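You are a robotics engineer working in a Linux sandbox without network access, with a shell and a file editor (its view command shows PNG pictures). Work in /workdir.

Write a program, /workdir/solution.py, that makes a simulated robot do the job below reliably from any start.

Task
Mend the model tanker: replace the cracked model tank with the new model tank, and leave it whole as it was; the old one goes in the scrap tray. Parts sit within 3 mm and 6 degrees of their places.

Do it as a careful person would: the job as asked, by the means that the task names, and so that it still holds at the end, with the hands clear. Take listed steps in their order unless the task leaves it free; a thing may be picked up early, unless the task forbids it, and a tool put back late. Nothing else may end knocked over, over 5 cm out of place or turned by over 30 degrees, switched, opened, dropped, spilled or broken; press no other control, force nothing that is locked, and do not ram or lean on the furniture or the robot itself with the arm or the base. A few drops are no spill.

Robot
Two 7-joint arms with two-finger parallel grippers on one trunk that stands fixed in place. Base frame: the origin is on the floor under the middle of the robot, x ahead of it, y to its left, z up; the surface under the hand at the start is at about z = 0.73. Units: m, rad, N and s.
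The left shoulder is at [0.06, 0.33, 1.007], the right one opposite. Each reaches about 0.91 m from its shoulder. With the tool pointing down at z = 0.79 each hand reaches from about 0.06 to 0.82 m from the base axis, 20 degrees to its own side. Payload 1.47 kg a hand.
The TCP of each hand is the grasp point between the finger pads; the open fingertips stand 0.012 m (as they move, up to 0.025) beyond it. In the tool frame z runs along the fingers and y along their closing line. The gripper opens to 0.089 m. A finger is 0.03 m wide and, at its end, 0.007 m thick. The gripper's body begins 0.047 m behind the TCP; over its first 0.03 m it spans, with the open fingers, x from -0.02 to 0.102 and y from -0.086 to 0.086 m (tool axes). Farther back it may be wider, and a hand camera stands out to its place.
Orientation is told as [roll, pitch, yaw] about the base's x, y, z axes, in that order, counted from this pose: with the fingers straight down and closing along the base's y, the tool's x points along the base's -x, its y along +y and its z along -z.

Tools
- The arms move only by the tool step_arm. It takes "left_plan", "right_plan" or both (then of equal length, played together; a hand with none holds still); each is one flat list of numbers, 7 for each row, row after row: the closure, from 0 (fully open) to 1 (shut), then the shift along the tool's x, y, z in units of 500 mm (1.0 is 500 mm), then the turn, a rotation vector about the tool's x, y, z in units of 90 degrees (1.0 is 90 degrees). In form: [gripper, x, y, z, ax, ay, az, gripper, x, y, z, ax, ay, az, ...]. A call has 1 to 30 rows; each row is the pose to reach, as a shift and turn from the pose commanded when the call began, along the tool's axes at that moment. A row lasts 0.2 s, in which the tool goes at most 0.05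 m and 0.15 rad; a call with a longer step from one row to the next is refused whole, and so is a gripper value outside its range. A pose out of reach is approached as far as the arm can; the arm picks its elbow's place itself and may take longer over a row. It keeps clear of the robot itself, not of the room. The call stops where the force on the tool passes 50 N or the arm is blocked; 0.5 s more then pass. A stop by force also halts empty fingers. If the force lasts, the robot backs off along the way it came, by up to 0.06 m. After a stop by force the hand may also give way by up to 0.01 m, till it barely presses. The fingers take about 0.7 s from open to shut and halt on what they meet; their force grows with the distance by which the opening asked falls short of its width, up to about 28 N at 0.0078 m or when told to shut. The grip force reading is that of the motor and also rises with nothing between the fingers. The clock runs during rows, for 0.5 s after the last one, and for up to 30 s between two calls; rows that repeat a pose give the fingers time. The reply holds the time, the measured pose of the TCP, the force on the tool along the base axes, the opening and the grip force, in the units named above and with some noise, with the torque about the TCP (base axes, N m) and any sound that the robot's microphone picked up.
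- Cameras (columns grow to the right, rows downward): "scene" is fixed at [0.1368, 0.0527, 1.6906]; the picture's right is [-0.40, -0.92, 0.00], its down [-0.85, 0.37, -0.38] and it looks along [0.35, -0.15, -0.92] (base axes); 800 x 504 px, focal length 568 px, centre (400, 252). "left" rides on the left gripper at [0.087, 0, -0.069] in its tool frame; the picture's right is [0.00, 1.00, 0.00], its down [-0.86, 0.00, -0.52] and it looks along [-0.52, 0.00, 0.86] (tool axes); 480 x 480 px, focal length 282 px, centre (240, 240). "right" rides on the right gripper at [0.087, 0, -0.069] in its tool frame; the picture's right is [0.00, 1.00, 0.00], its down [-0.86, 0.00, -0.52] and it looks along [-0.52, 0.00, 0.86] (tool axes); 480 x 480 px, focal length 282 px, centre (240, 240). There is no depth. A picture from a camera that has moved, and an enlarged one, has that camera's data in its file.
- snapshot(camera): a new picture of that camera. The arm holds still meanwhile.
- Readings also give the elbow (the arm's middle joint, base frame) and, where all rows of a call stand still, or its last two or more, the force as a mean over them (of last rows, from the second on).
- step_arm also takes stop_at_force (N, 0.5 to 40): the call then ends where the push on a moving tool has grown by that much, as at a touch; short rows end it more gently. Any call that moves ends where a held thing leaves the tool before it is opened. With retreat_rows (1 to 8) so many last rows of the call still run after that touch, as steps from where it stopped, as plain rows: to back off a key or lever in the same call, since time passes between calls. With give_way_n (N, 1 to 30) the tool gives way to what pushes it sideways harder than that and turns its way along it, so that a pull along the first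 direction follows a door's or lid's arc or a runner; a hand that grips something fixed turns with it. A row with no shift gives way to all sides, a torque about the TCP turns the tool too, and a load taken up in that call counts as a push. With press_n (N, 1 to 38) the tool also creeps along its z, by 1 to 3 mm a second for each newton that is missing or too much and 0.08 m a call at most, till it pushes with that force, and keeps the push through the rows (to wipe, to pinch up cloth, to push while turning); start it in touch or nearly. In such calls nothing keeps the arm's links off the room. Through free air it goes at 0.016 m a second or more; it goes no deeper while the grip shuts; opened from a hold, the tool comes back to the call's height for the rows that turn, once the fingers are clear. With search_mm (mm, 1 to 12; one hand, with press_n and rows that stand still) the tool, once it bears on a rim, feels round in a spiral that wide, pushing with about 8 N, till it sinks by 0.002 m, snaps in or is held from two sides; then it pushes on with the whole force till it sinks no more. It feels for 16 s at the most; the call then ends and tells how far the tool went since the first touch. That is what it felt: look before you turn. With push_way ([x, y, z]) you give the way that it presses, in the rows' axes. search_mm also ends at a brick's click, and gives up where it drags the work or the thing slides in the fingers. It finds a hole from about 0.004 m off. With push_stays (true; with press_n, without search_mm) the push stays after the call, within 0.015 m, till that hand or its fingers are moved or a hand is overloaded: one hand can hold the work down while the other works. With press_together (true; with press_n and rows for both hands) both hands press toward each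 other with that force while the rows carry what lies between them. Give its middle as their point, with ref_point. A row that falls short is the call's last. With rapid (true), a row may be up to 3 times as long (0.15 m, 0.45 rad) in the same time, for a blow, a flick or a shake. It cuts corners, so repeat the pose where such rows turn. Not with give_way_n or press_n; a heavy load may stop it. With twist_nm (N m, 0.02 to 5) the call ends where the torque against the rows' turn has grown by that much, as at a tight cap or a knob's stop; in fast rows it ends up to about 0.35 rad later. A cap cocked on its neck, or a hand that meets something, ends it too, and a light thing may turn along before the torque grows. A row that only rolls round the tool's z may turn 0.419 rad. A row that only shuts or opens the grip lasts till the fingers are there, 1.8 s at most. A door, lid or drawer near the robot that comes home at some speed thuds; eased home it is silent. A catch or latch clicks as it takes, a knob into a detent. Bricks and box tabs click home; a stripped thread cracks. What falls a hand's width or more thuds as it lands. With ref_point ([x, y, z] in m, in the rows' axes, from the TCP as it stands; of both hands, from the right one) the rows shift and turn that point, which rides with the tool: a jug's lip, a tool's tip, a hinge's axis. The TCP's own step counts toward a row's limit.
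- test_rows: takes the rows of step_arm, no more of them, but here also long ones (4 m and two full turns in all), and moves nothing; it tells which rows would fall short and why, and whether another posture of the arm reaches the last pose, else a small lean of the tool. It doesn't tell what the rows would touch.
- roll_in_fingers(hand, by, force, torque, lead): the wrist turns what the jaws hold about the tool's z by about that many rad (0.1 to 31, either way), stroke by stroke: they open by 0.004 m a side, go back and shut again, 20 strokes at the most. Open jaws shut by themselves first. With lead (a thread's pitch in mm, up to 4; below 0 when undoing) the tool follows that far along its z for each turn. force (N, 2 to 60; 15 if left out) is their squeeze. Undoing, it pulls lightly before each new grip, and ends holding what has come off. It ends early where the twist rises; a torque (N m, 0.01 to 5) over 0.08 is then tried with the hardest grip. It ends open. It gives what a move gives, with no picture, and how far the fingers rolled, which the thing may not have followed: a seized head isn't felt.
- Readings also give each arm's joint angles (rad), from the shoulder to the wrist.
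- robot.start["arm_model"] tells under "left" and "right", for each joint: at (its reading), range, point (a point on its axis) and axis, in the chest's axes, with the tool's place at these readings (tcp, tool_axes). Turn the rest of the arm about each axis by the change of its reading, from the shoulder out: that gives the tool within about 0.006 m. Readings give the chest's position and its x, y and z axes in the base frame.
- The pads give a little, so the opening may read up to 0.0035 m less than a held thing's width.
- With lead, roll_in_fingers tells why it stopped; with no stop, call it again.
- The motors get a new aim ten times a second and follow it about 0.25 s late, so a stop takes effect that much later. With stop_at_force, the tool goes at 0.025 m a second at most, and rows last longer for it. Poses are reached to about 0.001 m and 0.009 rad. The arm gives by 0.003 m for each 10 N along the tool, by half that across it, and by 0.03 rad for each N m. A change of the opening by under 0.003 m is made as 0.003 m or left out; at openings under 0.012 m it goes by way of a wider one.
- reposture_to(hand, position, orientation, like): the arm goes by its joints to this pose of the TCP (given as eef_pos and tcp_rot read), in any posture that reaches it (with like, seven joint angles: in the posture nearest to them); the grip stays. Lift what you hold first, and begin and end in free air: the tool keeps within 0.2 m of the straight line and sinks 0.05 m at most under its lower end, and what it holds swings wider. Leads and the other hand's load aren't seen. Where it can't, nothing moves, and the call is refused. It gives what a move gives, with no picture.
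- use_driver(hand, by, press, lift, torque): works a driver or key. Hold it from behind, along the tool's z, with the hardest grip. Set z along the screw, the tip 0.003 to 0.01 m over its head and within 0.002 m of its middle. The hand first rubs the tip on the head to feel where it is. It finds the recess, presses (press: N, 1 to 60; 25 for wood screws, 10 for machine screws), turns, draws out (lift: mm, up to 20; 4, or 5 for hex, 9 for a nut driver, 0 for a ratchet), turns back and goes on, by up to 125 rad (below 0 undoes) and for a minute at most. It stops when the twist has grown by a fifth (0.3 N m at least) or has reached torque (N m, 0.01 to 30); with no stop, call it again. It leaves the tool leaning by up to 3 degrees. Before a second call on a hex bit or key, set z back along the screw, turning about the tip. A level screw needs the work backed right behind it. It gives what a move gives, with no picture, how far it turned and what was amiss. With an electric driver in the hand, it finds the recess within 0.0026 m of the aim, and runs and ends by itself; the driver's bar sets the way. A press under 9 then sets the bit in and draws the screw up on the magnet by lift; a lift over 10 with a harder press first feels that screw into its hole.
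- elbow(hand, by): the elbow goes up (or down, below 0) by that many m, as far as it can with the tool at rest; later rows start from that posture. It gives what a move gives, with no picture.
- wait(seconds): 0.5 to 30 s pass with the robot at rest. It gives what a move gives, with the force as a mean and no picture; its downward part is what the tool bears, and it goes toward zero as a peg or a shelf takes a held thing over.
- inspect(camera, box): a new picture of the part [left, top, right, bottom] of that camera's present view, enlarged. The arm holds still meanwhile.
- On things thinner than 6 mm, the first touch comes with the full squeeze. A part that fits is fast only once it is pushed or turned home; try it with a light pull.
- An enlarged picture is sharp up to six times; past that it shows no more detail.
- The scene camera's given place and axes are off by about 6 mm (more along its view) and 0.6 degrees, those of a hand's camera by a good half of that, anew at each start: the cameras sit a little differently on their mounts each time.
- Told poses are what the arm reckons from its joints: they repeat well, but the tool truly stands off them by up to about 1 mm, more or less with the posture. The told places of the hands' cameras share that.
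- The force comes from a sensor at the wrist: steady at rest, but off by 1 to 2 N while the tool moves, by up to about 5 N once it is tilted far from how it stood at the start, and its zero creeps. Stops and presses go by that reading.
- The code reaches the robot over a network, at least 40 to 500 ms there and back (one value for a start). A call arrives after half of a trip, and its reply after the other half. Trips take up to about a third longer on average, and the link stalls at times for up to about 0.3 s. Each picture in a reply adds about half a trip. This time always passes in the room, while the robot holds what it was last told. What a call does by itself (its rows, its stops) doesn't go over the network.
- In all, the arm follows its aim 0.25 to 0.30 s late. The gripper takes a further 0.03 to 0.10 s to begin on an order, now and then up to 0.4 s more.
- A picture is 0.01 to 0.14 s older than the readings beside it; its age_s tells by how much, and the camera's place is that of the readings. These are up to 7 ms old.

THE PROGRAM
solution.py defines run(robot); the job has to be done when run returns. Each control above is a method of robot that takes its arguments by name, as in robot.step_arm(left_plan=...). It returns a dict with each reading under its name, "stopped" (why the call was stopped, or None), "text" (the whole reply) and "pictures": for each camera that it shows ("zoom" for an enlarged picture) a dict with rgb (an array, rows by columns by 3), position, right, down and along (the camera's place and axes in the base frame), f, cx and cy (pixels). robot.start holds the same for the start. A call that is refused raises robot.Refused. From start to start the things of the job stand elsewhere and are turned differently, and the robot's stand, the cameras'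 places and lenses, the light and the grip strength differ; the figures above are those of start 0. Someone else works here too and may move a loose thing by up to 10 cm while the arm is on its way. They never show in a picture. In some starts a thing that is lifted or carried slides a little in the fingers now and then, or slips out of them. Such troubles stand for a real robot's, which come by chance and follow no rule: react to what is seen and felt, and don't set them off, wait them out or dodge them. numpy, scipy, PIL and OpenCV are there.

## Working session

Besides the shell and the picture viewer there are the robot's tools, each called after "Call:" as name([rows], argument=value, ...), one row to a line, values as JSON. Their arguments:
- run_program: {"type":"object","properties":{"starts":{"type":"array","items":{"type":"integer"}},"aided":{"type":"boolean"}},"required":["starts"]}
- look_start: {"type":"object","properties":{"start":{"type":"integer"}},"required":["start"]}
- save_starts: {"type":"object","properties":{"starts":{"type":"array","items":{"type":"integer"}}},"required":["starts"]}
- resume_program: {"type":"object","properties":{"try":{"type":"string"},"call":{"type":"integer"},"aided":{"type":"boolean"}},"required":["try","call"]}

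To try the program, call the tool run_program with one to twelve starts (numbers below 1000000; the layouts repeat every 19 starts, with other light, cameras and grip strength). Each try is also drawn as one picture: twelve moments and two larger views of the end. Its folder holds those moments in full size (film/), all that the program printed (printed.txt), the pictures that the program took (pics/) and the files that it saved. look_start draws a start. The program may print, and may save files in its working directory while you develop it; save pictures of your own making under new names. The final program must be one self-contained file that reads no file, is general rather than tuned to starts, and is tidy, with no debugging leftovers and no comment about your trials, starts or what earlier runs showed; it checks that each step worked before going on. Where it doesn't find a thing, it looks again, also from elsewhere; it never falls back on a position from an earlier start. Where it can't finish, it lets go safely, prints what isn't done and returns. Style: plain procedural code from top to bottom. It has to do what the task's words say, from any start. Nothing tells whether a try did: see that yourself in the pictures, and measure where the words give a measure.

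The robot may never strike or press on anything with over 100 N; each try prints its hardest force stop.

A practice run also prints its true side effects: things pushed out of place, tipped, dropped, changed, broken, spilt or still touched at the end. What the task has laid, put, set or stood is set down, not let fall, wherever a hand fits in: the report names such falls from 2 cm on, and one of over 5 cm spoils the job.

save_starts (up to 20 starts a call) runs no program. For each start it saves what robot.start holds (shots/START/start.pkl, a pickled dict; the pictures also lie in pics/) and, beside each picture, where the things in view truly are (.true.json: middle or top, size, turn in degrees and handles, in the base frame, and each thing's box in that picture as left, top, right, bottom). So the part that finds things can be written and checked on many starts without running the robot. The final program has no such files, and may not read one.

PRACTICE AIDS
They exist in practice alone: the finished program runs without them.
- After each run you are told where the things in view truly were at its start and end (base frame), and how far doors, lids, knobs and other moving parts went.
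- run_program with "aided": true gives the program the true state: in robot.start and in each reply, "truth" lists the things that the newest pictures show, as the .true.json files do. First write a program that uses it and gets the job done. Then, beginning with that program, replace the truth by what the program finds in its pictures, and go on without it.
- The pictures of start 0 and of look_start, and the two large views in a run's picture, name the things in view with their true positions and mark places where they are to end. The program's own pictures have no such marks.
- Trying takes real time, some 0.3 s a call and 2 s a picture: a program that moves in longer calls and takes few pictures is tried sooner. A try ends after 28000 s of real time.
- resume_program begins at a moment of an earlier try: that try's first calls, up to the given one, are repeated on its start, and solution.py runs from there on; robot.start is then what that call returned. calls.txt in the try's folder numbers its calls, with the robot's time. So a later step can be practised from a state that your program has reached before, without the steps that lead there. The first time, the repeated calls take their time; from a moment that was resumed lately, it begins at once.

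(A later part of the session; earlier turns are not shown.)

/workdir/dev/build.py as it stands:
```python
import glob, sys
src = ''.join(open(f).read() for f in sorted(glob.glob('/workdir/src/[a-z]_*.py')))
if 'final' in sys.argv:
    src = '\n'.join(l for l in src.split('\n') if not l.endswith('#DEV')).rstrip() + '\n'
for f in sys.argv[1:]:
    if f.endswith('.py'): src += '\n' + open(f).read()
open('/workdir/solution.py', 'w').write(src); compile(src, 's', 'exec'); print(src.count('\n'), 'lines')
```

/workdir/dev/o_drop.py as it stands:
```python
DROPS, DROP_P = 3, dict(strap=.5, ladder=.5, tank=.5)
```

```bash
cd /workdir; cat src/g_hands.py src/h_run.py src/z_dev.py
```

```text
# ---------------------------------------------------------------------------
# Moving about and looking
# ---------------------------------------------------------------------------

def travel(job, arm, target):
    """Goes to the target, rising first as far as is needed to pass over everything."""
    heights = cv2.dilate(relief(job), np.ones((5, 5), np.uint8))
    points = gripper_points(max(arm.opening, arm.asked))
    if arm.holds:
        points = np.vstack([points, apply(arm.holds.pose, arm.holds.bulk)])
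    way = [arm.aim] + poses_between(arm, arm.aim, target, 8)
    lacks = [(12 - clearance(pose, points, heights), pose[2, 3]) for pose in way]
    level = max([height + lack for lack, height in lacks if lack > 0], default=0)
    corners = [drawn_in(arm, raised(pose, level - pose[2, 3])) for pose in (arm.aim, target) if pose[2, 3] < level]
    move(job.robot, arm, *corners, target, pace=30 if arm.holds else 40)


def rest(job, arm):
    if not arm.resting:
        if arm.aim[2, 3] < job.level + 195:
            travel(job, arm, drawn_in(arm, raised(arm.aim, job.level + 200 - arm.aim[2, 3])))
        go_by_joints(job.robot, arm, REST[arm.name])
        arm.resting = True


def take_turn(job, arm):
    """Clears the way for an empty hand, and straightens its arm if that has become twisted."""
    rest(job, other_arm(job, arm))
    if abs(arm.twist) > 0.5:
        rest(job, arm)


def go_to_look(job, arm, pose):
    travel(job, arm, drawn_in(arm, pose))
    if arm.asked < FULLY_OPEN:
        set_opening(job.robot, arm, FULLY_OPEN)


def look_around(job, place):
    """Four views of a place from four sides."""
    board = GROUND[job.board]
    middle = np.r_[board[norm(board - place, axis=1).argmin()], job.level + 180]
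    arm = max(job.arms, key=lambda arm: arm.side * middle[1])
    take_turn(job, arm)
    views = []
    for turn in (-2.35, -0.8, 0.8, 2.35):
        go_to_look(job, arm, hand_pose(middle, bearing(arm, hand_pose(middle, 0)) + turn))
        views.append(look(job, arm))
    return views


def hunt(job, part, wide_views):
    """Looks for a part that may lie any way up: where it was last known to be, then where it seems to be."""
    place = where(part)[:2, 3]
    for _ in range(3):
        views = look_around(job, place) + wide_views
        guesses = tumbled_guesses(job, part, views)
        found = locate(job, part, views, guesses)
        last, place = place, (where(part) if found else guesses[0][0])[:2, 3]
        if norm(place - last) < 60:
            break
    return found


def survey(job):
    """Looks over the whole board with both cameras, each time from another place, and finds all loose things."""
    ahead, height = ((560, 1080), (500, 1040), (600, 1010))[job.surveys % 3]
    job.surveys += 1
    for arm in sorted(job.arms, key=lambda arm: arm.resting):
        rest(job, arm)
        go_to_look(job, arm, hand_pose((ahead, 230 * arm.side, height), -arm.side * QUARTER, 0.54))
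        if arm.mount is None:
            calibrate(job.robot, arm)
    views = [look(job, arm) for arm in job.arms]
    map_board(job, views)
    for thing in job.things:
        lost = thing in job.parts and thing.pose is not None and not thing.found
        if not lost and (thing.on in (None, job.tray) or thing is job.ladder and job.chassis.found):
            thing.found = locate(job, thing, views, upright_guesses(job, thing, views, anywhere=True))
    for part in job.parts:
        if not part.found and part.pose is not None and job.chassis.found:
            part.found, part.fallen = hunt(job, part, views), True
    map_board(job, views)
    dump_map(job)  #DEV
    missing = [thing.name for thing in job.things if not thing.found]
    if missing:
        raise RuntimeError('not found: ' + ', '.join(missing))


def find(job, arm, thing):
    """Measures a thing, and what it is on, from where the hand is, or else from higher up."""
    for attempt in range(2):
        if attempt:
            move(job.robot, arm, drawn_in(arm, raised(arm.aim, 20)), drawn_in(arm, raised(arm.aim, 70)))
        views = [look(job, arm)]
        if all(locate(job, each, views, upright_guesses(job, each, views)) for each in (thing.on, thing) if each):
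            return
    thing.found = thing not in job.parts
    raise RuntimeError(f'the {thing.name} is not where it was')


# ---------------------------------------------------------------------------
# Pressing with the fingertips
# ---------------------------------------------------------------------------

def touch(job, arm, tool):
    """Lowers the shut fingertips until they touch, at about this pose.
    Gives the pose there and the force that is read in free air."""
    arm.asked = 0
    move(job.robot, arm, raised(tool, 30), pace=8)
    move(job.robot, arm, raised(tool, 10), pace=8)
    zero = arm.force
    touched = move(job.robot, arm, raised(tool, -7), pace=1.5, stop_at_force=3)
    log('touch', touched, 'dz %.1f' % (arm.pose[2, 3] - tool[2, 3]), force(arm))  #DEV
    if not touched:
        raise RuntimeError('the fingertips found nothing to press on')
    return arm.pose, zero


def bear_down(job, arm, contact, zero, push):
    """Presses with this force, or until a catch snaps. The fingertips neither slide nor drag anything along.

    The arm gives so much that rows cannot ask for its full force; the last of it is asked for as a force.
    """
    sounds, tip = len(job.heard), np.array([0, 0, tip_depth(0)])
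    for _ in range(30):
        load, depth = arm.force - zero, contact[2, 3] - arm.aim[2, 3]
        if load[2] > push or 'snap' in job.heard[sounds:]:
            return
        if depth > 29:
            play(job.robot, arm, [arm.aim] * 5, press_n=push, push_way=(-arm.aim[2, :3]).tolist())
            arm.aim = raised(arm.aim, depth - min(depth * push / max(load[2], 1), 45))
            return
        drift = apply(arm.pose, tip) - apply(contact, tip)
        step = np.r_[np.clip(0.3 * load[:2] - drift[:2], -1.5, 1.5), -np.clip(0.6 * (push - load[2]), 1, 3)]
        play(job.robot, arm, [frame(step) @ arm.aim] * 2)


def lift_off(job, arm, contact):
    move(job.robot, arm, contact, raised(contact, 12), pace=3)
    move(job.robot, arm, raised(arm.aim, 25), pace=8)
    arm.aim = arm.pose


def press_home(job, arm, strap):
    """Presses on a strap, ever harder, until it snaps in."""
    contact, zero = touch(job, arm, fingertips_on(apply(where(strap), np.array([0, 0, 52.9])), arm.aim))
    bear_down(job, arm, contact, zero, 38)
    log('   press', deg(change(contact, arm.pose)), force(arm))  #DEV
    lift_off(job, arm, contact)
    set_opening(job.robot, arm, FULLY_OPEN)


def drag(job, part):
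    """Slides a part that is too hemmed in to be taken a little way into the open."""
    arm, tool, shift = plan_drag(job, part)
    log('==== drag', part.name, arm.name, short(tool), shift)  #DEV
    take_turn(job, arm)
    arm.asked = 0
    travel(job, arm, raised(tool, HOVER))
    contact, zero = touch(job, arm, tool)
    bear_down(job, arm, contact, zero, 4)
    move(job.robot, arm, frame(shift) @ arm.aim, pace=3, stop_at_force=12)
    log('dragged', arm.pose[:3, 3] - contact[:3, 3], force(arm))  #DEV
    part.pose = frame((arm.pose - contact)[:3, 3] * (1, 1, 0)) @ part.pose
    move(job.robot, arm, raised(arm.aim, HOVER), pace=8)
    set_opening(job.robot, arm, FULLY_OPEN)
    find(job, arm, part)


# ---------------------------------------------------------------------------
# Taking a part
# ---------------------------------------------------------------------------

def let_go(job, arm, carrier):
    """Opens the fingers and draws them up."""
    part, arm.holds = arm.holds, None
    put_on(part, carrier, where(part))
    set_opening(job.robot, arm, arm.grasp.opening)
    move(job.robot, arm, withdrawn(arm.aim, HOVER), pace=20)


def comes_free(job, arm, tool, zero, heights):
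    """Draws the held strap up to these heights. If the chassis still hangs on it, it is let down again."""
    if FORCE_HOLD and heights == [4.5]: return False  #DEV
    for height in heights:
        move(job.robot, arm, raised(tool, height), pace=1.5)
        log('   pull', height, force(arm), arm.heard[-1:])  #DEV
    if arm.force[2] > zero[2] - 2.5:
        return True
    move(job.robot, arm, tool, pace=1.5)
    return False


def unclip(job, arm, tool, zero):
    """Pulls the held strap out of its catch. If that lifts the chassis, the other hand holds it down."""
    if comes_free(job, arm, tool, zero, [4.5]) and comes_free(job, arm, tool, zero, [9]):
        return
    helper = other_arm(job, arm)
    cost, brace = hold_down_pose(job, helper, arm.holds, tool, relief(job))
    log('brace', cost, short(brace), np.round(apply(inv(where(job.chassis)), brace[:3, 3])))  #DEV
    if cost == np.inf:
        raise RuntimeError('no hand can hold the chassis down')
    helper.asked, aside = 0, frame((0, 60 * helper.side, 50)) @ brace
    travel(job, helper, aside)
    contact, unloaded = touch(job, helper, brace)
    for push, height in ((20, 14), (35, 25)):
        bear_down(job, helper, contact, unloaded, push)
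        free = comes_free(job, arm, tool, zero, [6, 10, height])
        if free:
            break
    lift_off(job, helper, contact)
    move(job.robot, helper, aside)
    rest(job, helper)
    if not free:
        raise RuntimeError(f'the {arm.holds.name} does not come out of its catch')


def reach_for(job, part, go_home):
    """Brings a hand above a part, wherever it has got to, in the grasp that suits its next move."""
    for _ in range(5):
        choice = plan(job, part, go_home)
        if choice is None:
            drag(job, part)
            continue
        arm, grasp = choice[:2]
        take_turn(job, arm)
        believed = where(part)
        arm.grasp, arm.asked = grasp, grasp.opening
        travel(job, arm, withdrawn(believed @ grasp.tool, HOVER))
        start = arm.aim
        find(job, arm, part)
        if agree(believed, where(part), 5, 0.08) and agree(start, arm.aim, 10, 0.1):
            return arm
    raise RuntimeError(f'the {part.name} does not keep its place')


def pick_up(job, part, go_home):
    """Takes a part and lifts it clear. Until that has worked, the tool's pose counts as a failure."""
    robot, arm = job.robot, reach_for(job, part, go_home)
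    tool = where(part) @ arm.grasp.tool
    job.failures.append(tool)
    move(robot, arm, withdrawn(tool, HOVER - 15))
    if move(robot, arm, tool, pace=5, stop_at_force=4) and arm.pose[2, 3] > tool[2, 3] + 3:
        raise RuntimeError(f'the fingers met something above the {part.name}')
    zero = arm.force
    set_opening(robot, arm, 0)
    if abs(arm.opening - arm.grasp.width) > 3:
        set_opening(robot, arm, arm.grasp.opening)
        raise RuntimeError(f'the fingers did not close on the {part.name}')
    clipped = part in job.straps and is_home(part, 8, 0.2)
    put_on(part, arm, where(part))
    part.pose = frame((0, -apply(part.pose, arm.grasp.point)[1], 0)) @ part.pose
    arm.holds, part.placed, part.fallen = part, False, False
    try:
        if clipped:
            unclip(job, arm, tool, zero)
    except RuntimeError:
        if arm.holds:
            let_go(job, arm, job.chassis)
        raise
    move(robot, arm, raised(tool, 9), pace=1.5)
    move(robot, arm, raised(tool, HOVER), pace=12)
    look(job, arm)
    job.failures.pop()


# ---------------------------------------------------------------------------
# Putting a part down
# ---------------------------------------------------------------------------

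RIM = 6.0
SIDE_STEPS = [(0, 0), (0, 0.6), (0, -0.6), (1, 1.1), (-1, -1.1), (-1.5, 0.3), (1.5, -0.3)]


def stand(job, arm, goal):
    """Lowers the held part until it stands at the goal."""
    tool = goal @ inv(arm.holds.pose)
    touched = move(job.robot, arm, raised(tool, HOVER - 10), raised(tool, 5), pace=5, stop_at_force=3)
    touched = touched or move(job.robot, arm, raised(tool, -12), pace=1.2, stop_at_force=2.5)
    log('stand', touched, 'dz %.1f' % (arm.pose[2, 3] - tool[2, 3]))  #DEV
    if not touched or arm.pose[2, 3] > tool[2, 3] + (9 if arm.holds is job.ladder else 4):
        raise RuntimeError(f'the {arm.holds.name} found no firm place to stand')


def enter(job, arm, seat, side_step):
    """Leads the held part into its seat on the chassis. Tells whether it went in.

    Its foot goes in aslant, a corner first and well inside the rim; that corner then
    moves up against the rim, which lines the two up, and the part comes upright.
    """
    robot, part, chassis = job.robot, arm.holds, job.chassis

    def tool(signs, out, height, roll, pitch):
        corner = np.r_[np.multiply(part.peg, signs), 0]
        shift = corner + np.sign(corner) * out + (*side_step, height)
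        turn = (-signs[1] * part.slant[0] * roll, signs[0] * part.slant[1] * pitch, 0)
        return where(chassis) @ seat @ frame(shift, turn) @ frame(-corner) @ inv(part.pose)

    def height(signs):
        return apply(inv(where(chassis) @ seat) @ where(part), np.r_[np.multiply(part.peg, signs), 0])[2]

    corners = list(itertools.product((-1, 1), repeat=2))
    slanted = np.array([tool(signs, 0, RIM, 1, 1) for signs in corners])
    signs = corners[efforts(arm, slanted, gripper_points(part.bulk[:, 1].max() * 2), relief(job)).argmin()]
    move(robot, arm, tool(signs, -2, RIM + 4, 1, 1), pace=4)
    believed, views = where(chassis), [look(job, arm)]
    locate(job, chassis, views, upright_guesses(job, chassis, views))
    if not agree(believed, where(chassis), 4, 0.05):
        raise RuntimeError('the chassis has moved')
    move(robot, arm, tool(signs, -2, RIM + 2, 1, 1), pace=2)
    move(robot, arm, tool(signs, -2, RIM - 2.3, 1, 1), pace=1, stop_at_force=2.5)
    depth = height(signs)
    log('enter', signs, side_step, 'depth %.1f' % depth, 'at', deg(change(tool(signs, -2, RIM - 2.3, 1, 1) @ part.pose, where(part))), force(arm))  #DEV
    move(robot, arm, tool(signs, 1.5, depth, 1, 1), pace=1)
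    log('   side', force(arm))  #DEV
    move(robot, arm, tool(signs, 1.5, depth - 0.3, 0, 1), tool(signs, 1.2, depth - 0.6, 0, 0), pace=2)
    log('   upright', force(arm))  #DEV
    touched = move(robot, arm, tool(signs, 0.8, -9, 0, 0), pace=1, stop_at_force=4)
    log('   down %.1f' % height((0, 0)), force(arm))  #DEV
    if not touched:
        raise RuntimeError(f'the {part.name} found nothing to sit on')
    return height((0, 0)) < 2.8


def fit_in(job, arm, goal):
    """Puts the held part into its seat on the chassis, feeling for it from side to side."""
    seat = inv(where(job.chassis)) @ goal
    above = raised(goal, RIM + 5) @ inv(arm.holds.pose)
    move(job.robot, arm, raised(above, arm.aim[2, 3] - above[2, 3] - 4))
    if move(job.robot, arm, above, pace=5, stop_at_force=6):
        raise RuntimeError(f'the {arm.holds.name} met something above its seat')
    for side_step in SIDE_STEPS:
        if enter(job, arm, seat, side_step):
            return
        move(job.robot, arm, raised(arm.aim, 6), pace=2)
    raise RuntimeError(f'the {arm.holds.name} does not go into its seat')


def carry(job, arm, go_home):
    """Carries the held part to above its goal, wherever that has got to. Gives the goal and what it lies on."""
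    part = arm.holds
    for _ in range(5):
        choice = plan(job, part, go_home)
        if choice is None:
            raise RuntimeError(f'there is no place for the {part.name}')
        goal, carrier = choice[2:]
        DEV.carrying = part  #DEV
        travel(job, arm, raised(goal, HOVER) @ inv(part.pose))
        DEV.carrying = None  #DEV
        if carrier is None:
            look(job, arm)
            return goal, carrier
        believed = where(carrier)
        find(job, arm, carrier)
        goal = where(carrier) @ inv(believed) @ goal
        if agree(raised(goal, HOVER), where(part), 10, 0.1):
            return goal, carrier
    raise RuntimeError(f'the {carrier.name} does not keep its place')


def set_down(job, arm, go_home):
    """Puts the held part at its goal and looks whether it is where it should be."""
    part = arm.holds
    goal, carrier = carry(job, arm, go_home)
    job.failures.append(goal @ arm.grasp.tool)
    job.heard.clear()
    if carrier is job.chassis:
        fit_in(job, arm, goal)
    else:
        stand(job, arm, goal)
    let_go(job, arm, carrier)
    clips = carrier is job.chassis and part in job.straps
    if clips and job.heard[-1:] != ['snap']:
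        press_home(job, arm, part)
    find(job, arm, part)
    log('placed' if carrier else 'parked', part.name, carrier and deg(min((change(h, where(part)) for h in homes(part)), key=norm)))  #DEV
    if clips and job.heard[-1:] != ['snap']:
        raise RuntimeError(f'the {part.name} has not snapped in')
    if carrier and not (is_home(part, 2.5, 0.06) if carrier is job.chassis else is_home(part, 15, 0.2)):
        raise RuntimeError(f'the {part.name} does not sit in its place')
    part.placed = carrier is not None
    job.failures.pop()


# ---------------------------------------------------------------------------
# The job
# ---------------------------------------------------------------------------

def next_move(job):
    """The part to move next and whether it is to go home or aside; None when all are in place.

    The parts go home in their order, and before each, whatever is above it on the chassis comes off.
    A part that has fallen, or doesn't stand upright yet, is seen to first.
    """
    due = next((part for part in job.parts if not part.placed), None)
    if due is None:
        return None
    above = [part for part in job.parts[job.parts.index(due) + 1:]
             if part.on is job.chassis and job.chassis in (due.on, due.home) and not (part in job.straps and due in job.straps)]
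    astray = [part for part in job.parts if part.on is None and (part.fallen or part.pose[2, 2] < 0.995)]
    part = (astray + above[::-1] + [due])[0]
    return part, part is due and not above


def clear_hands(job):
    """Draws the hands up from the work, and stands on the board what they hold."""
    for arm in job.arms:
        if arm.aim[2, 3] < job.level + 160:
            move(job.robot, arm, withdrawn(arm.aim, 25), drawn_in(arm, withdrawn(arm.aim, HOVER)), pace=5)
    for arm in job.arms:
        if arm.holds:
            rest(job, other_arm(job, arm))
            set_down(job, arm, go_home=False)


def give_up(job):
    """Lowers what is still held onto whatever is under it, and lets go."""
    for arm in job.arms:
        if arm.holds:
            move(job.robot, arm, raised(arm.aim, TABLE - arm.aim[2, 3]), pace=3, stop_at_force=3)
            let_go(job, arm, None)
        rest(job, arm)


def run(robot):
    job = new_job(robot)
    start_log(job)  #DEV
    for _ in range(12):
        try:
            clear_hands(job)
            survey(job)
            if next_move(job) is None:
                print('The tanker is mended.')
                log('END')  #DEV
                return
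            for part, go_home in itertools.islice(iter(lambda: next_move(job), None), 16):
                log('====', part.name, go_home)  #DEV
                pick_up(job, part, go_home)
                set_down(job, part.on, go_home)
        except (RuntimeError, robot.Refused) as trouble:
            print('Trouble:', trouble)
            log('TROUBLE', trouble)  #DEV
    try:
        give_up(job)
    except (RuntimeError, robot.Refused) as trouble:
        print('Trouble:', trouble)
    missing = [part.name for part in job.parts if not (part.placed and part.found)]
    print('Not in place: ' + ', '.join(missing) if missing else 'All parts were put in place, but the last look failed.')
    log('END GAVE UP')  #DEV


import pickle, copy  #DEV
FORCE_HOLD = False  #DEV
DROPS, DROP_P = 0, {}  #DEV
np.set_printoptions(precision=2, suppress=True, linewidth=220)  #DEV
DEV = Record(n=0, clock=0, verbose=True, job=None, file=None, calls=0, truth={}, reply=None, carrying=None, drops=0)  #DEV
def deg(v): return np.r_[v[:3], np.degrees(v[3:])]  #DEV
def short(p): return None if p is None else np.round(np.r_[p[:3, 3], np.degrees(np.arctan2(p[1, 0], p[0, 0])), np.degrees(np.arccos(np.clip(p[2, 2], -1, 1)))], 1)  #DEV
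def force(arm): return 'F %s' % DEV.reply[arm.name + '_wrist_force']  #DEV
def log(*a): print('%6.1f' % DEV.clock, *a, file=DEV.file, flush=True)  #DEV
class Spy:  #DEV
    def __init__(s, r): s.r = r; s.Refused = r.Refused; s.start = r.start  #DEV
    def __getattr__(s, n):  #DEV
        def call(**k):  #DEV
            part, DEV.carrying = DEV.carrying, None  #DEV
            if n == 'step_arm' and part and DEV.drops < DROPS and DEV.rng.random() < DROP_P.get(part.name.split()[-1], 0) and not getattr(part, 'dropped', 0) > DEV.rng.random():  #DEV
                (key, p), = k.items(); p = np.reshape(p, (-1, 7)); i = DEV.rng.integers(max(1, len(p) - 1)); p = p[:i + 3].copy(); p[i:, 0] = max(0, 1 - (part.on.grasp.width + 6) / 89)  #DEV
                s.r.step_arm(**{key: p.ravel().tolist()}); rep = s.r.step_arm(**{key: [1, 0, 0, 0, 0, 0, 0]}); DEV.calls += 2; DEV.drops += 1; part.dropped = .8  #DEV
                log('DROP', part.name); rep = dict(rep, stopped='the held thing left the tool')  #DEV
            else: rep = getattr(s.r, n)(**k); DEV.calls += 1  #DEV
            t = rep.get('truth')  #DEV
            if t: watch(t['things'] if isinstance(t, dict) else t)  #DEV
            if t: DEV.truth = t['things'] if isinstance(t, dict) else t  #DEV
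            return rep  #DEV
        return call  #DEV
def watch(ts):  #DEV
    now = {}  #DEV
    for t in ts:  #DEV
        if 'centre' in t and 'board' not in t['name']: now.setdefault(t['name'], []).append(np.r_[np.array(t['centre']) * 1000, t['yaw'], t['tilt']])  #DEV
    if getattr(DEV, 'now', None) is None or str(now) != DEV.now: DEV.now = str(now); print('%6.1f' % DEV.clock, 'c%d' % DEV.calls, *['%s %s' % (k[-13:], np.array(v).round().astype(int).tolist()) for k, v in sorted(now.items())], file=open('truth.txt', 'a'))  #DEV
def start_log(job): DEV.job = job; DEV.file = open('log.txt', 'w'); job.robot = Spy(job.robot); DEV.rng = np.random.default_rng(int(job.robot.start['pictures']['scene']['rgb'][:50].sum()))  #DEV
def versus(thing, pose):  #DEV
    key = {'chassis': 'chassis', 'scrap tray': 'scrap tray', 'cracked tank': 'cracked', 'new tank': 'new model', 'ladder': 'ladder'}.get(thing.name, 'strap')  #DEV
    c = [(np.array(t['centre']) * 1000, t['yaw'], t['tilt']) for t in DEV.truth if key in t['name'] and 'centre' in t]  #DEV
    if not c or pose is None: return ''  #DEV
    p = corners_of(thing.shape); m = apply(pose, (p.min(0) + p.max(0)) / 2); c = min(c, key=lambda c: norm(c[0] - m))  #DEV
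    return 'ERR %s yaw %.1f tilt %s' % (np.round(m - c[0], 1), (short(pose)[3] - c[1] + 90) % 180 - 90, c[2])  #DEV
def trace(arm, reply):  #DEV
    DEV.clock = reply['clock']; DEV.reply = reply  #DEV
    snd = [l for l in reply['text'].splitlines() if l.startswith('heard')]  #DEV
    log('      c%d' % DEV.calls, arm.name, np.round(arm.pose[:3, 3], 1), 'off', np.round(arm.pose[:3, 3] - arm.aim[:3, 3], 1), 'F', reply[arm.name + '_wrist_force'], 'open', round(arm.opening, 1), 'elb', reply[arm.name + '_elbow'][1], 'q3 %.2f' % arm.twist, snd or '', (reply['stopped'] or '').replace('the force on the tool changed by as much as was asked', 'touch').split('; the commanded')[0][:200])  #DEV
def keep(view):  #DEV
    v = copy.copy(view); v.rgb = view.rgb.astype('u1'); j = copy.copy(DEV.job)  #DEV
    if j: j.robot = None  #DEV
    pickle.dump((v, j), open('view%03d.pkl' % DEV.n, 'wb')); log('view', DEV.n, 'c%d' % DEV.calls); DEV.n += 1  #DEV
def dump_map(job): cv2.imwrite('map%d.png' % job.surveys, (job.free * 150 + job.board * 80).astype('u1')[::-1, ::-1])  #DEV
def log_plan(job, part, best, arm, g, goal, carrier): log('plan', part.name, '%.1f' % best, arm.name, 'tilt %.2f %.2f' % tuple(np.arccos(min(1, -(p @ g.tool)[2, 2])) for p in (where(part), goal)), 'w %.0f c %.0f' % (g.width, g.cost), 'cam', np.sign(g.tool[0, 0]), 'to', short(goal), carrier and carrier.name, 'stretch', [round(stretch(arm, raised(p @ g.tool, HOVER))) for p in (where(part), goal)])  #DEV
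```

```bash
cd /workdir; python dev/build.py dev/o_drop.py; cat dev/sum.sh
```

```text
1649 lines
#!/bin/bash
# summary of runs: dev/sum.sh 017
for d in /workdir/runs/$1*; do echo "== $(basename $d)"; python - $d <<'P'
import sys, re
out = []
for l in open(sys.argv[1] + '/log.txt'):
    w = l.split(); t = w[0]; r = ' '.join(w[1:])
    if r.startswith('===='): out.append('\n %s %s' % (t, r[5:]))
    elif r.startswith('plan') and '|' not in out[-1][-1:]: out.append(re.search(' (left|right) ', r).group(1)[0].upper() + re.search(r'tilt (\S+)', r).group(1)[1:3] + ('' if ' c 0 ' in r else re.search(r'w \d+ c \d+', r).group(0).replace(' ', '')))
    elif r.startswith('TROUBLE'): out.append('!! ' + r[8:160])
    elif r.startswith('pull'): out.append('p%s:%s' % (w[2], re.search(r'(\S+)\]', r).group(1)))
    elif r.startswith('brace'): out.append('BR')
    elif r.startswith('dragged'): out.append(r)
    elif r.startswith('END'): out.append(r)
    elif r.startswith('press'): out.append('P' + re.search(r'F \[.* (\S+)\]', r).group(1))
    elif r.startswith('down'): out.append('d' + w[2])
    elif r.startswith('stand'): out.append('st' + w[-1])
    elif r.startswith('placed'): out.append('OK' + ''.join(' %.1f' % float(x) for x in re.search(r'\[(.*)\]', r).group(1).split()[:3]))
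    elif r.startswith('parked'): out.append('pk')
    elif r.startswith('hold'):
        v = [float(x) for x in r.split('[')[2].strip(']').split()]
        if max(map(abs, v[:3])) > 2 or max(map(abs, v[3:])) > 2.5: out.append('HOLD%s' % [round(x, 1) for x in v])
    elif r.startswith('locate') and 'ERR' in r:
        v = [float(x) for x in re.search(r'ERR \[(.*?)\]', r).group(1).split()]; s = float(re.search(r' (-?\d\.\d\d) ', r).group(1))
        if s < .5: out.append('{%s s%.2f}' % (w[2], s))
    elif 'heard' in r and r.startswith('c'): out.append('<%s>' % re.search(r"heard: (.*?)'", r).group(1))
print(*out)
P
done
```

Call:
run_program(starts=[1,15,3,7], aided=true)

```text
start 1: the program ran to its end; ended at 769 s after 379 calls; force stops 0; side effects: none; picture: runs/025_start1/film.png
truly, at the start (base frame, m): model tanker chassis middle [0.66, -0.056, 0.79], turned -91.0 degrees; new model tank middle [0.652, 0.235, 0.765], turned -124.0 degrees; tanker ladder middle [0.66, -0.074, 0.842], turned -91.0 degrees; model tank strap middle [0.66, -0.038, 0.814], turned -91.0 degrees; model tank strap middle [0.659, -0.11, 0.814], turned -91.0 degrees; cracked model tank middle [0.66, -0.074, 0.81], turned -91.0 degrees; scrap tin top [0.562, -0.328, 0.743], turned -91.0 degrees; scrap tray middle [0.562, -0.328, 0.751], turned -91.0 degrees; tanker project board middle [0.575, -0.068, 0.739], turned -91.0 degrees
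truly, at the end (base frame, m): model tanker chassis middle [0.66, -0.056, 0.79], turned -91.0 degrees; new model tank middle [0.66, -0.074, 0.81], turned -91.0 degrees; tanker ladder middle [0.66, -0.074, 0.842], turned -91.0 degrees; model tank strap middle [0.659, -0.11, 0.814], turned -91.0 degrees; model tank strap middle [0.66, -0.038, 0.814], turned -91.0 degrees; cracked model tank middle [0.564, -0.326, 0.769], turned 90.0 degrees; scrap tin top [0.562, -0.328, 0.743], turned -91.0 degrees; scrap tray middle [0.562, -0.328, 0.751], turned -91.0 degrees; tanker project board middle [0.575, -0.068, 0.739], turned -91.0 degrees; tanker leaflet middle [0.894, 0.02, 0.863], turned -81.0 degrees
Trouble: the front strap slipped out of the fingers
Trouble: the new tank slipped out of the fingers
Trouble: the new tank does not sit in its place
Trouble: the rear strap slipped out of the fingers
The tanker is mended.

start 15: the program ran to its end; ended at 638 s after 315 calls; force stops 0; side effects: none; picture: runs/025_start15/film.png
truly, at the start (base frame, m): model tanker chassis middle [0.594, 0.002, 0.79], turned -103.0 degrees; new model tank middle [0.546, 0.243, 0.765], turned -108.0 degrees; tanker ladder middle [0.589, -0.016, 0.842], turned -103.0 degrees; model tank strap middle [0.598, 0.019, 0.814], turned -103.0 degrees; model tank strap middle [0.581, -0.051, 0.814], turned -103.0 degrees; cracked model tank middle [0.589, -0.016, 0.81], turned -103.0 degrees; scrap tin top [0.558, -0.281, 0.743], turned -89.0 degrees; tanker project board middle [0.565, -0.021, 0.739], turned -89.0 degrees; scrap tray middle [0.558, -0.281, 0.751], turned -89.0 degrees
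truly, at the end (base frame, m): model tanker chassis middle [0.593, 0.001, 0.79], turned -103.0 degrees; new model tank middle [0.589, -0.017, 0.81], turned -103.0 degrees; tanker ladder middle [0.589, -0.017, 0.842], turned -103.0 degrees; model tank strap middle [0.597, 0.019, 0.814], turned -103.0 degrees; model tank strap middle [0.581, -0.051, 0.814], turned -103.0 degrees; cracked model tank middle [0.556, -0.282, 0.769], turned -89.0 degrees; scrap tin top [0.558, -0.281, 0.743], turned -89.0 degrees; scrap tray middle [0.558, -0.281, 0.751], turned -89.0 degrees; tanker project board middle [0.565, -0.021, 0.739], turned -89.0 degrees
Trouble: the rear strap slipped out of the fingers
Trouble: the rear strap is not where it was
Trouble: the ladder slipped out of the fingers
The tanker is mended.

start 3: the program ran to its end; ended at 837 s after 302 calls; force stops 0; side effects: pressed on wallx- with the arm or base; picture: runs/025_start3/film.png
truly, at the start (base frame, m): model tanker chassis middle [0.458, 0.048, 0.79], turned -100.0 degrees; new model tank middle [0.6, 0.156, 0.765], turned 47.0 degrees; tanker ladder middle [0.455, 0.031, 0.842], turned -100.0 degrees; model tank strap middle [0.461, 0.066, 0.814], turned -100.0 degrees; model tank strap middle [0.449, -0.005, 0.814], turned -100.0 degrees; cracked model tank middle [0.455, 0.031, 0.81], turned -100.0 degrees; scrap tin top [0.588, -0.032, 0.743], turned 97.0 degrees; tanker project board middle [0.51, 0.068, 0.739], turned -97.0 degrees; scrap tray middle [0.588, -0.032, 0.751], turned 97.0 degrees
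truly, at the end (base frame, m): model tanker chassis middle [0.458, 0.049, 0.79], turned -100.0 degrees; new model tank middle [0.6, 0.156, 0.765], turned 47.0 degrees; tanker ladder middle [0.488, -0.243, 0.744], turned -10.0 degrees; model tank strap middle [0.461, 0.066, 0.814], turned -100.0 degrees; model tank strap middle [0.586, -0.048, 0.75], turned -122.0 degrees; cracked model tank middle [0.455, 0.031, 0.81], turned -100.0 degrees; scrap tin top [0.584, -0.004, 0.743], turned 97.0 degrees; scrap tray middle [0.584, -0.004, 0.751], turned 97.0 degrees
Trouble: the ladder slipped out of the fingers
Trouble: the rear strap slipped out of the fingers
Trouble: the left hand fell short of its aim
Trouble: the left hand fell short of its aim
Trouble: stopped in row 11 (right hand): the arm was blocked (forearm on something outside); the commanded pose is now the measured one
Trouble: stopped in row 11 (right hand): the arm was blocked (forearm on something outside); the commanded pose is now the measured one
Trouble: not found: rear strap
Trouble: stopped in row 11 (right hand): the arm was blocked (forearm on something outside); the commanded pose is now the measured one
Trouble: not found: rear strap
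Trouble: stopped in row 1 (right hand): the arm was blocked (forearm on something outside); the commanded pose is now the measured one
Trouble: stopped in row 5 (right hand): the arm was blocked (forearm on something outside); the commanded pose is now the measured one
Trouble: stopped in row 11 (right hand): the arm was blocked (forearm on something outside); the commanded pose is now the measured one
Not in place: cracked tank, new tank, front strap, rear strap, ladder

start 7: the program ran to its end; ended at 778 s after 347 calls; force stops 0; side effects: none; picture: runs/025_start7/film.png
truly, at the start (base frame, m): model tanker chassis middle [0.671, -0.053, 0.79], turned -91.0 degrees; new model tank middle [0.698, 0.194, 0.765], turned -16.0 degrees; tanker ladder middle [0.67, -0.071, 0.842], turned -91.0 degrees; model tank strap middle [0.671, -0.035, 0.814], turned -91.0 degrees; model tank strap middle [0.669, -0.107, 0.814], turned -91.0 degrees; cracked model tank middle [0.67, -0.071, 0.81], turned -91.0 degrees; scrap tin top [0.641, -0.348, 0.743], turned -88.0 degrees; scrap tray middle [0.641, -0.348, 0.751], turned -88.0 degrees
truly, at the end (base frame, m): model tanker chassis middle [0.668, -0.055, 0.79], turned -92.0 degrees; new model tank middle [0.668, -0.073, 0.81], turned -92.0 degrees; tanker ladder middle [0.668, -0.073, 0.842], turned -92.0 degrees; model tank strap middle [0.669, -0.037, 0.814], turned 88.0 degrees; model tank strap middle [0.667, -0.109, 0.814], turned -92.0 degrees; cracked model tank middle [0.642, -0.346, 0.769], turned 93.0 degrees; scrap tin top [0.641, -0.348, 0.743], turned -88.0 degrees; scrap tray middle [0.641, -0.348, 0.751], turned -88.0 degrees; tanker project board middle [0.64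, -0.087, 0.739], turned -88.0 degrees
Trouble: the front strap slipped out of the fingers
Trouble: the front strap slipped out of the fingers
Trouble: the new tank slipped out of the fingers
The tanker is mended.
```

```bash
cd /workdir; dev/sum.sh 025_start3; grep -v "judge\|view\|merits" runs/025_start3/log.txt | awk '$1>95' | cut -c1-220 | head -120
```

```text
== 025_start3
{chassis s0.48} 
 19.4 ladder False R.0 R.0 !! the ladder slipped out of the fingers 
 95.0 ladder False R.0w28c10 R.0w28c10 st-1.1 pk 
 144.2 rear strap False R.0 <pop> p4.5:-0.2 p9:-0.5 R.0 !! the rear strap slipped out of the fingers {chassis s0.42} {rear s0.03} {rear s0.36} 
 236.2 rear strap False L.0w62c6 {rear s0.37} !! the left hand fell short of its aim !! the left hand fell short of its aim {rear s0.19} {rear s0.08} !! stopped in row 11 (right hand): the arm was blocked (forearm on something outside); the commanded pose is now the measured one {rear s0.11} {rear s0.11} !! stopped in row 11 (right hand): the arm was blocked (forearm on something outside); the commanded pose is now the measured one {chassis s0.47} {rear s0.10} {rear s0.11} !! not found: rear strap {rear s0.10} !! stopped in row 11 (right hand): the arm was blocked (forearm on something outside); the commanded pose is now the measured one {rear s0.08} {rear s0.09} {rear s0.09} !! not found: rear strap !! stopped in row 1 (right hand): the arm was blocked (forearm on something outside); the commanded pose is now the measured one {rear s0.09} !! stopped in row 5 (right hand): the arm was blocked (forearm on something outside); the commanded pose is now the measured one {rear s0.09} {rear s0.09} !! stopped in row 11 (right hand): the arm was blocked (forearm on something outside); the commanded pose is now the measured one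 END GAVE UP
 115.5       c42 right [ 474.2 -144.3  838.7] off [-0.8 -0.9 -0.2] F [-0.1, -0.1, 0.0] open 35.5 elb -0.303 q3 0.22  
 116.8       c43 right [ 473.6 -140.1  828.9] off [-0.2 -1.   0.1] F [-0.4, -0.2, 0.1] open 35.5 elb -0.2998 q3 0.20  
 116.8 locate ladder 0.84 [ 478.4 -132.8  738.6  -35.2    4.2] ERR [ 0.2  0.9 -0.5] yaw -0.2 tilt 0
 118.6       c45 right [ 475.7 -138.   814.3] off [ 0.4 -0.6  0.2] F [0.2, -0.1, 0.0] open 35.5 elb -0.297 q3 0.19  
 121.2       c46 right [ 477.5 -135.4  769.4] off [ 0.3 -0.7  0.1] F [-0.2, -0.1, 0.0] open 35.5 elb -0.289 q3 0.18  
 122.4       c47 right [ 477.3 -135.9  769.2] off [ 0.1 -1.2 -0.1] F [0.1, -0.3, 0.6] open 27.9 elb -0.288 q3 0.17  
 124.5       c48 right [ 477.  -135.5  778.3] off [-0.2 -0.8  0. ] F [0.0, -0.1, -0.2] open 27.9 elb -0.2899 q3 0.18  
 126.3       c49 right [ 476.9 -135.6  829.6] off [-0.3 -0.9  0.3] F [-0.3, 0.2, -0.2] open 27.9 elb -0.2991 q3 0.19  
 126.3 hold ladder [0.59] [ 0.65 -0.02 -0.91 -0.06  0.22  0.  ]
 126.3 plan ladder 6.4 right tilt 0.07 0.00 w 28 c 10 cam 1.0 to [ 488.  -242.   739.3   -9.6    0. ] None stretch [390, 368]
 132.2       c51 right [ 488.2 -242.6  831.6] off [ 0.2 -0.6  0.6] F [-0.2, -0.2, 0.1] open 27.9 elb -0.3168 q3 0.12  
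 132.2 hold ladder [0.63] [ 0.13 -0.04 -0.28 -0.09 -0.5  -0.02]
 139.2       c53 right [ 488.6 -242.5  775.4] off [ 0.4 -0.5 -0.9] F [-0.2, 0.1, -0.2] open 27.9 elb -0.3139 q3 0.11  
 141.4       c54 right [ 488.2 -242.4  770.2] off [ 0.  -0.4 10.9] F [-0.2, -0.1, 0.4] open 27.9 elb -0.3141 q3 0.11  stopped in row 7 (right hand): touch
 141.4 stand True dz -1.1
 142.6       c55 right [ 488.3 -242.4  770.2] off [0.1 0.  0. ] F [-0.1, -0.3, 0.1] open 35.9 elb -0.3129 q3 0.11  
 144.2       c56 right [ 488.  -242.6  830.3] off [-0.2 -0.   0.1] F [-0.2, 0.0, -0.1] open 35.9 elb -0.317 q3 0.12  
 144.2 locate ladder 0.89 [ 488.1 -242.5  739.2   -9.7    0. ] ERR [0.1 0.5 0.1] yaw 0.3 tilt 0
 144.2 parked ladder None
 144.2 ==== rear strap False
 144.2 plan rear strap 11.3 right tilt 0.00 0.00 w 62 c 0 cam 1.0 to [ 584.  -266.   739.3   -9.6    0. ] None stretch [452, 461]
 149.1       c58 right [449.2  -4.8 895.2] off [-0.1  0.1  0.1] F [0.2, -0.4, -0.1] open 80.0 elb -0.2688 q3 0.23  
 149.1 locate chassis 0.71 [454.4  31.  738.2 -99.6   0. ] ERR [-0.5  0.7 -0.4] yaw 0.4 tilt 0
 149.1 locate rear strap 0.60 [448.5  -4.5 783.  -99.6   0. ] ERR [-0.5  0.5 -1.3] yaw 0.4 tilt 0
 151.0       c60 right [448.9  -4.9 877.5] off [ 0.4 -0.4  0.2] F [0.0, 0.1, -0.1] open 80.0 elb -0.265 q3 0.23  
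 153.5       c61 right [448.2  -5.5 831.9] off [-0.3 -1.  -0.4] F [0.0, 0.0, -0.2] open 80.0 elb -0.2551 q3 0.21  
 155.4       c62 right [448.7  -5.7 832.4] off [ 0.2 -1.2  0.1] F [0.4, -2.5, 0.3] open 62.3 elb -0.2559 q3 0.22  
 157.0       c63 right [448.3  -5.  836.4] off [-0.2 -0.5 -0.4] F [-0.1, -0.8, -0.2] open 62.3 elb -0.2569 q3 0.22 ['heard: pop'] 
 157.0    pull 4.5 F [-0.1, -0.8, -0.2] ['pop']
 158.6       c64 right [447.8  -4.8 841.1] off [-0.7 -0.3 -0.2] F [-0.4, 0.1, -0.5] open 62.3 elb -0.258 q3 0.22  
 158.6    pull 9 F [-0.4, 0.1, -0.5] ['pop']
 159.6       c65 right [447.9  -4.9 840.9] off [-0.6 -0.4 -0.4] F [-0.2, 0.1, -0.3] open 62.3 elb -0.258 q3 0.22  
 161.3       c66 right [448.4  -5.2 892.4] off [-0.1 -0.7  0.1] F [-0.1, -0.1, -0.1] open 62.3 elb -0.268 q3 0.23  
 161.3 hold rear strap [0.76] [ 0.45  0.02  0.13 -0.03  0.13  0.02]
 161.3 plan rear strap 9.0 right tilt 0.00 0.00 w 62 c 0 cam 1.0 to [ 584.  -266.   739.    -9.6    0. ] None stretch [471, 460]
 161.3 DROP rear strap
 167.3       c69 right [ 532.8 -166.   893.2] off [-51.8 100.1  44.9] F [-0.3, -0.1, 0.0] open 0.0 elb -0.3031 q3 0.16  the held thing left the tool
 167.3 TROUBLE the rear strap slipped out of the fingers
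 170.9       c70 right [ 532.6 -165.4  953.9] off [-0.5  0.3  0.7] F [-0.1, -0.1, 0.5] open 0.0 elb -0.3061 q3 0.16  
 172.2       c71 right [ 499.4 -310.9 1060. ] off [-0.6 -0.9  0. ] F [-0.7, 0.1, -0.5] open 0.0 elb -0.329 q3 0.01  
 177.7       c72 right [ 600.3 -230.4 1009.5] off [ 0.3 -0.4 -0.5] F [0.0, 0.4, -0.4] open 0.0 elb -0.3259 q3 -0.14  
 179.3       c73 right [ 600.  -229.5 1009.8] off [ 0.   0.5 -0.2] F [0.1, 0.1, -0.1] open 88.7 elb -0.326 q3 -0.14  
 183.4       c74 left [ 599.8  229.9 1012.1] off [-0.2 -0.1  2.1] F [-0.1, 0.3, -0.6] open 88.7 elb 0.323 q3 -0.21  
 183.4 board 0.66 [512.  66.] -7.0
 183.4 locate chassis 0.42 [ 455.3   31.   739.7 -100.3    0. ] ERR [0.5 0.7 1.1] yaw -0.3 tilt 0
 183.4 locate scrap tray 0.76 [587.4 -31.4 740.4  97.1   0. ] ERR [-0.6  0.6  1.4] yaw 0.1 tilt 0
 183.4 locate new tank 0.89 [ 599.9  155.7  739.2 -133.     0. ] ERR [-0.1 -0.3  0.9] yaw 0.0 tilt 0
 183.4 locate ladder 0.76 [ 487.9 -242.   739.2   -9.7    0. ] ERR [-0.1  1.   0.1] yaw 0.3 tilt 0
 188.8       c77 left [ 329.4  400.1 1057. ] off [-0.6  0.1  0. ] F [0.0, 0.6, -0.6] open 88.7 elb 0.2938 q3 -0.01  
 194.4       c78 right [ 549.3 -182.2  941.3] off [ 0.3 -0.3 -0.6] F [-0.4, -0.1, 0.3] open 88.7 elb -0.2982 q3 0.02  
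 196.8       c79 right [ 532.2 -166.8  918.5] off [ 0.2 -0.8 -0.7] F [-0.1, -0.1, 0.2] open 88.7 elb -0.2982 q3 -0.03  
 200.4       c81 right [ 532.3 -166.4  918.8] off [ 0.3 -0.4 -0.4] F [-0.2, -0.1, -0.1] open 88.7 elb -0.302 q3 0.07  
 204.1       c83 right [ 532.2 -166.3  919.1] off [ 0.2 -0.3 -0.1] F [-0.2, 0.0, -0.1] open 88.7 elb -0.3059 q3 0.18  
 207.7       c85 right [ 532.4 -167.2  919.2] off [ 0.4 -1.2  0. ] F [0.0, -0.1, -0.2] open 88.7 elb -0.31 q3 0.29  
 207.7 locate rear strap 0.03 [ 531.1 -165.5  845.2  -43.8    0.6] ERR [ -50.2 -135.6  124.9] yaw -51.8 tilt 90
 222.2       c87 right [ 569.8 -116.3  918.9] off [ 0.5 -0.9 -0.2] F [-0.4, -0.3, 0.1] open 88.7 elb -0.2768 q3 0.02  
 225.4       c88 right [587.7 -90.6 919.5] off [-0.3 -0.6  0.3] F [0.0, -0.1, 0.0] open 88.7 elb -0.2441 q3 -0.23  
 228.9       c90 right [588.2 -90.5 919.1] off [ 0.2 -0.5 -0.1] F [-0.2, -0.1, -0.1] open 88.7 elb -0.2621 q3 0.01  
 232.6       c92 right [588.5 -90.2 919.2] off [ 0.5 -0.2  0. ] F [0.3, 0.3, -0.1] open 88.7 elb -0.2809 q3 0.25  
 236.2       c94 right [588.1 -90.  919.1] off [ 0.1  0.  -0.1] F [-0.6, 0.1, 0.3] open 88.7 elb -0.3009 q3 0.49  
 236.2 locate rear strap 0.36 [587.7 -80.9 757.8 -48.7  88.6] ERR [ 36.1 -47.1   8.5] yaw -56.7 tilt 90
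 236.2 board 0.66 [512.  66.] -7.0
 236.2 ==== rear strap False
 236.2 plan rear strap 67.3 left tilt 0.04 0.00 w 62 c 6 cam -1.0 to [536.  262.  746.1  79.7  90. ] None stretch [600, 411]
 247.0       c96 right [587.7 -90.5 939.3] off [-0.1 -0.8  0.1] F [-0.2, -0.3, -0.3] open 88.7 elb -0.3009 q3 0.49  
 251.4       c97 right [ 500.3 -310.4 1059.9] off [ 0.3 -0.4 -0.1] F [0.1, -0.2, -0.2] open 88.7 elb -0.3261 q3 0.10  
 256.9       c98 left [607.7 -76.  833.8] off [ 0.9 -0.2  0.7] F [0.2, 0.0, -0.2] open 80.0 elb 0.211 q3 0.38  
 256.9 locate rear strap 0.37 [585.2 -83.2 757.8 -43.1  89. ] ERR [ 33.7 -49.7   8.3] yaw -51.1 tilt 90
 258.4       c100 left [604.3 -79.9 818.7] off [-0.3 -0.2  0.6] F [-0.1, 0.3, 0.3] open 80.0 elb 0.2061 q3 0.38  
 261.2       c101 left [604.8 -80.1 773.4] off [0.1 0.5 0.3] F [0.2, 0.0, 0.0] open 80.0 elb 0.202 q3 0.36  
 263.0       c102 left [605.4 -84.9 781.8] off [ 0.7 -4.3  8.7] F [-1.7, -1.9, 10.8] open 3.2 elb 0.202 q3 0.37  
 266.0       c103 left [605.1 -84.8 781.8] off [ 0.4 -4.2  8.7] F [0.1, -0.1, -0.4] open 80.4 elb 0.202 q3 0.37  
 266.0 TROUBLE the left hand fell short of its aim
 269.5       c104 left [604.5 -79.  833.2] off [-0.4  4.  -8.6] F [-0.2, -0.1, -0.3] open 80.4 elb 0.208 q3 0.39  
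 269.5 TROUBLE the left hand fell short of its aim
 272.9       c105 left [604.7 -78.4 893.7] off [ 0.3 -0.7  0.5] F [0.0, 0.3, -0.5] open 80.4 elb 0.2099 q3 0.41  
 274.1       c106 left [605.  -78.2 939.3] off [ 0.6 -0.5  0.1] F [0.3, -0.1, -0.6] open 80.4 elb 0.206 q3 0.41  
 277.4       c107 left [ 329.6  399.8 1056.8] off [-0.4 -0.2 -0.2] F [0.1, -0.3, -0.3] open 80.4 elb 0.2949 q3 -0.01  
 281.8       c108 left [ 560.5  230.3 1079.7] off [ 0.5  0.3 -0.3] F [-0.3, 0.0, -0.4] open 80.4 elb 0.328 q3 -0.28  
 282.9       c109 left [ 560.5  229.4 1079.5] off [ 0.5 -0.6 -0.5] F [-0.2, 0.3, -0.6] open 88.7 elb 0.328 q3 -0.28  
 288.5       c110 right [ 559.5 -230.2 1080.2] off [-0.5 -0.2  0.2] F [0.0, -0.1, -0.2] open 88.7 elb -0.3299 q3 -0.19  
 288.5 board 0.71 [512.  66.] -7.0
 288.5 locate chassis 0.51 [455.   30.9 740.3 -99.9   0. ] ERR [ 0.1 -0.4  1.7] yaw 0.1 tilt 0
 288.5 locate scrap tray 0.71 [584.1  -3.8 740.9  96.5   0. ] ERR [0.1 0.2 1.9] yaw -0.5 tilt 0
 288.5 locate new tank 0.78 [ 599.9  155.6  739.7 -132.9    0. ] ERR [-0.1 -0.4  1.4] yaw 0.1 tilt 0
 288.5 locate rear strap 0.19 [586.1 -82.9 757.8 -43.9  89. ] ERR [ 29.6 -31.4   8.3] yaw 78.1 tilt 90
 288.5 locate ladder 0.75 [ 487.8 -242.2  739.5   -9.8    0. ] ERR [-0.2  0.8  0.4] yaw 0.2 tilt 0
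 294.6       c113 left [ 329.5  400.5 1056.8] off [-0.5  0.5 -0.2] F [0.3, 0.0, -0.2] open 88.7 elb 0.2909 q3 0.01  
 300.1       c114 right [ 578.8 -116.   956.1] off [ 0.3 -0.6  0.4] F [-0.4, -0.7, 0.3] open 88.7 elb -0.2759 q3 0.10  
 302.3       c115 right [584.7 -82.4 919. ] off [ 0.7 -0.4 -0.5] F [-0.2, -0.3, -0.2] open 88.7 elb -0.2611 q3 0.02  
 305.9       c117 right [584.2 -82.3 919.9] off [ 0.2 -0.3  0.4] F [-0.3, 0.0, 0.2] open 88.7 elb -0.2779 q3 0.24  
 309.6       c119 right [584.3 -82.9 918.8] off [ 0.3 -0.9 -0.7] F [-0.4, -0.2, -0.1] open 88.7 elb -0.2977 q3 0.47  
 313.5       c121 right [584.3 -82.6 920. ] off [ 0.3 -0.6  0.5] F [-0.2, -0.5, -0.2] open 88.7 elb -0.3229 q3 0.75  
 313.5 locate rear strap 0.08 [586.4 -82.9 755.4 -75.3  89.8] ERR [ 29.9 -31.5   5.5] yaw 46.7 tilt 90
 323.8       c123 right [583.7 -82.  939.8] off [-0.4  0.1  0.3] F [-0.4, -0.5, -0.1] open 88.7 elb -0.3221 q3 0.76  
 328.1       c124 right [ 499.7 -310.4 1060.1] off [-0.3 -0.4  0.1] F [-0.3, -0.2, 0.0] open 88.7 elb -0.328 q3 0.03  
 330.5       c125 right [ 323.8 -154.4  919.3] off [-0.2 -0.4 -0.2] F [-0.6, -0.8, 0.7] open 88.7 elb -0.318 q3 0.46  
 334.0       c127 right [ 324.3 -153.8  919.3] off [ 0.3  0.2 -0.2] F [-0.4, -0.4, 0.0] open 88.7 elb -0.3578 q3 0.17  
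 338.2       c129 right [ 324.3 -155.7  918.6] off [ 0.3 -1.7 -0.9] F [-0.5, 0.0, 0.1] open 88.7 elb -0.3692 q3 0.07  stopped in row 11 (right hand): the arm was blocked (forearm on something outside)
 338.2 TROUBLE stopped in row 11 (right hand): the arm was blocked (forearm on something outside); the commanded pose is now the measured one
 339.2       c130 right [ 323.7 -156.2  939.6] off [-0.6 -0.5  0.1] F [-0.4, -0.4, 0.3] open 88.7 elb -0.374 q3 0.07  
 341.4       c131 right [ 500.2 -310.1 1060. ] off [ 0.2 -0.1  0. ] F [-0.4, -0.1, 0.6] open 88.7 elb -0.3299 q3 -0.02  
 346.8       c132 right [ 500.5 -230.  1040.2] off [0.5 0.  0.2] F [0.0, 0.0, -0.1] open 88.7 elb -0.349 q3 -0.48  
 351.0       c133 left [ 500.6  231.  1039.4] off [ 0.6  1.  -0.6] F [0.0, 0.1, -0.3] open 88.7 elb 0.3428 q3 -0.35  
 351.0 board 0.70 [512.  66.] -7.0
 351.0 locate chassis 0.55 [454.9  29.6 738.8 -99.6   0. ] ERR [-0.1 -1.6  0.2] yaw 0.4 tilt 0
 351.0 locate scrap tray 0.74 [584.3  -5.5 738.7  96.6   0.1] ERR [ 0.3 -1.5 -0.3] yaw -0.4 tilt 0
 351.0 locate new tank 0.78 [ 599.9  155.3  739.3 -132.8    0. ] ERR [-0.1 -0.7  1. ] yaw 0.2 tilt 0
 351.0 locate ladder 0.79 [ 487.5 -241.8  739.3   -9.6    0. ] ERR [-0.5  1.2  0.2] yaw 0.4 tilt 0
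 356.7       c136 left [ 329.5  400.2 1056.6] off [-0.5  0.2 -0.4] F [0.1, 0.2, 0.0] open 88.7 elb 0.294 q3 -0.00  
 362.3       c137 right [ 564.9 -115.2  946.5] off [-0.1  0.1 -0.1] F [-0.5, -0.2, 0.0] open 88.7 elb -0.2779 q3 0.09  
 364.4       c138 right [584.5 -82.2 919.9] off [ 0.5 -0.2  0.6] F [-0.2, -0.1, 0.1] open 88.7 elb -0.261 q3 0.01  
 368.0       c140 right [584.4 -81.9 918.7] off [ 0.4  0.1 -0.6] F [-0.2, -0.4, -0.2] open 88.7 elb -0.2771 q3 0.23  
 371.8       c142 right [583.6 -82.7 919.8] off [-0.4 -0.7  0.5] F [-0.3, -0.1, 0.1] open 88.7 elb -0.3009 q3 0.51  
 375.3       c144 right [584.  -82.9 919.4] off [ 0.  -0.9  0.1] F [-0.2, 0.1, 0.3] open 88.7 elb -0.324 q3 0.75  
 375.3 locate rear strap 0.11 [586.6 -82.8 755.1 -79.2  89.9] ERR [ 30.1 -31.4   5.2] yaw 42.8 tilt 90
 386.0       c146 right [584.1 -83.2 939.7] off [ 0.  -1.1  0.4] F [-0.6, -0.4, -0.1] open 88.7 elb -0.3231 q3 0.76  
 390.3       c147 right [ 499.7 -310.1 1059.3] off [-0.3 -0.1 -0.7] F [-0.3, -0.2, 0.0] open 88.7 elb -0.327 q3 0.06  
 392.8       c148 right [331.6 -89.8 918.8] off [-0.4  0.2 -0.5] F [0.1, -0.5, 0.1] open 88.7 elb -0.3149 q3 0.52  
 396.4       c150 right [331.9 -90.  919.3] off [-0.1  0.  -0. ] F [-0.4, -0.4, 0.1] open 88.7 elb -0.3328 q3 0.30  
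```

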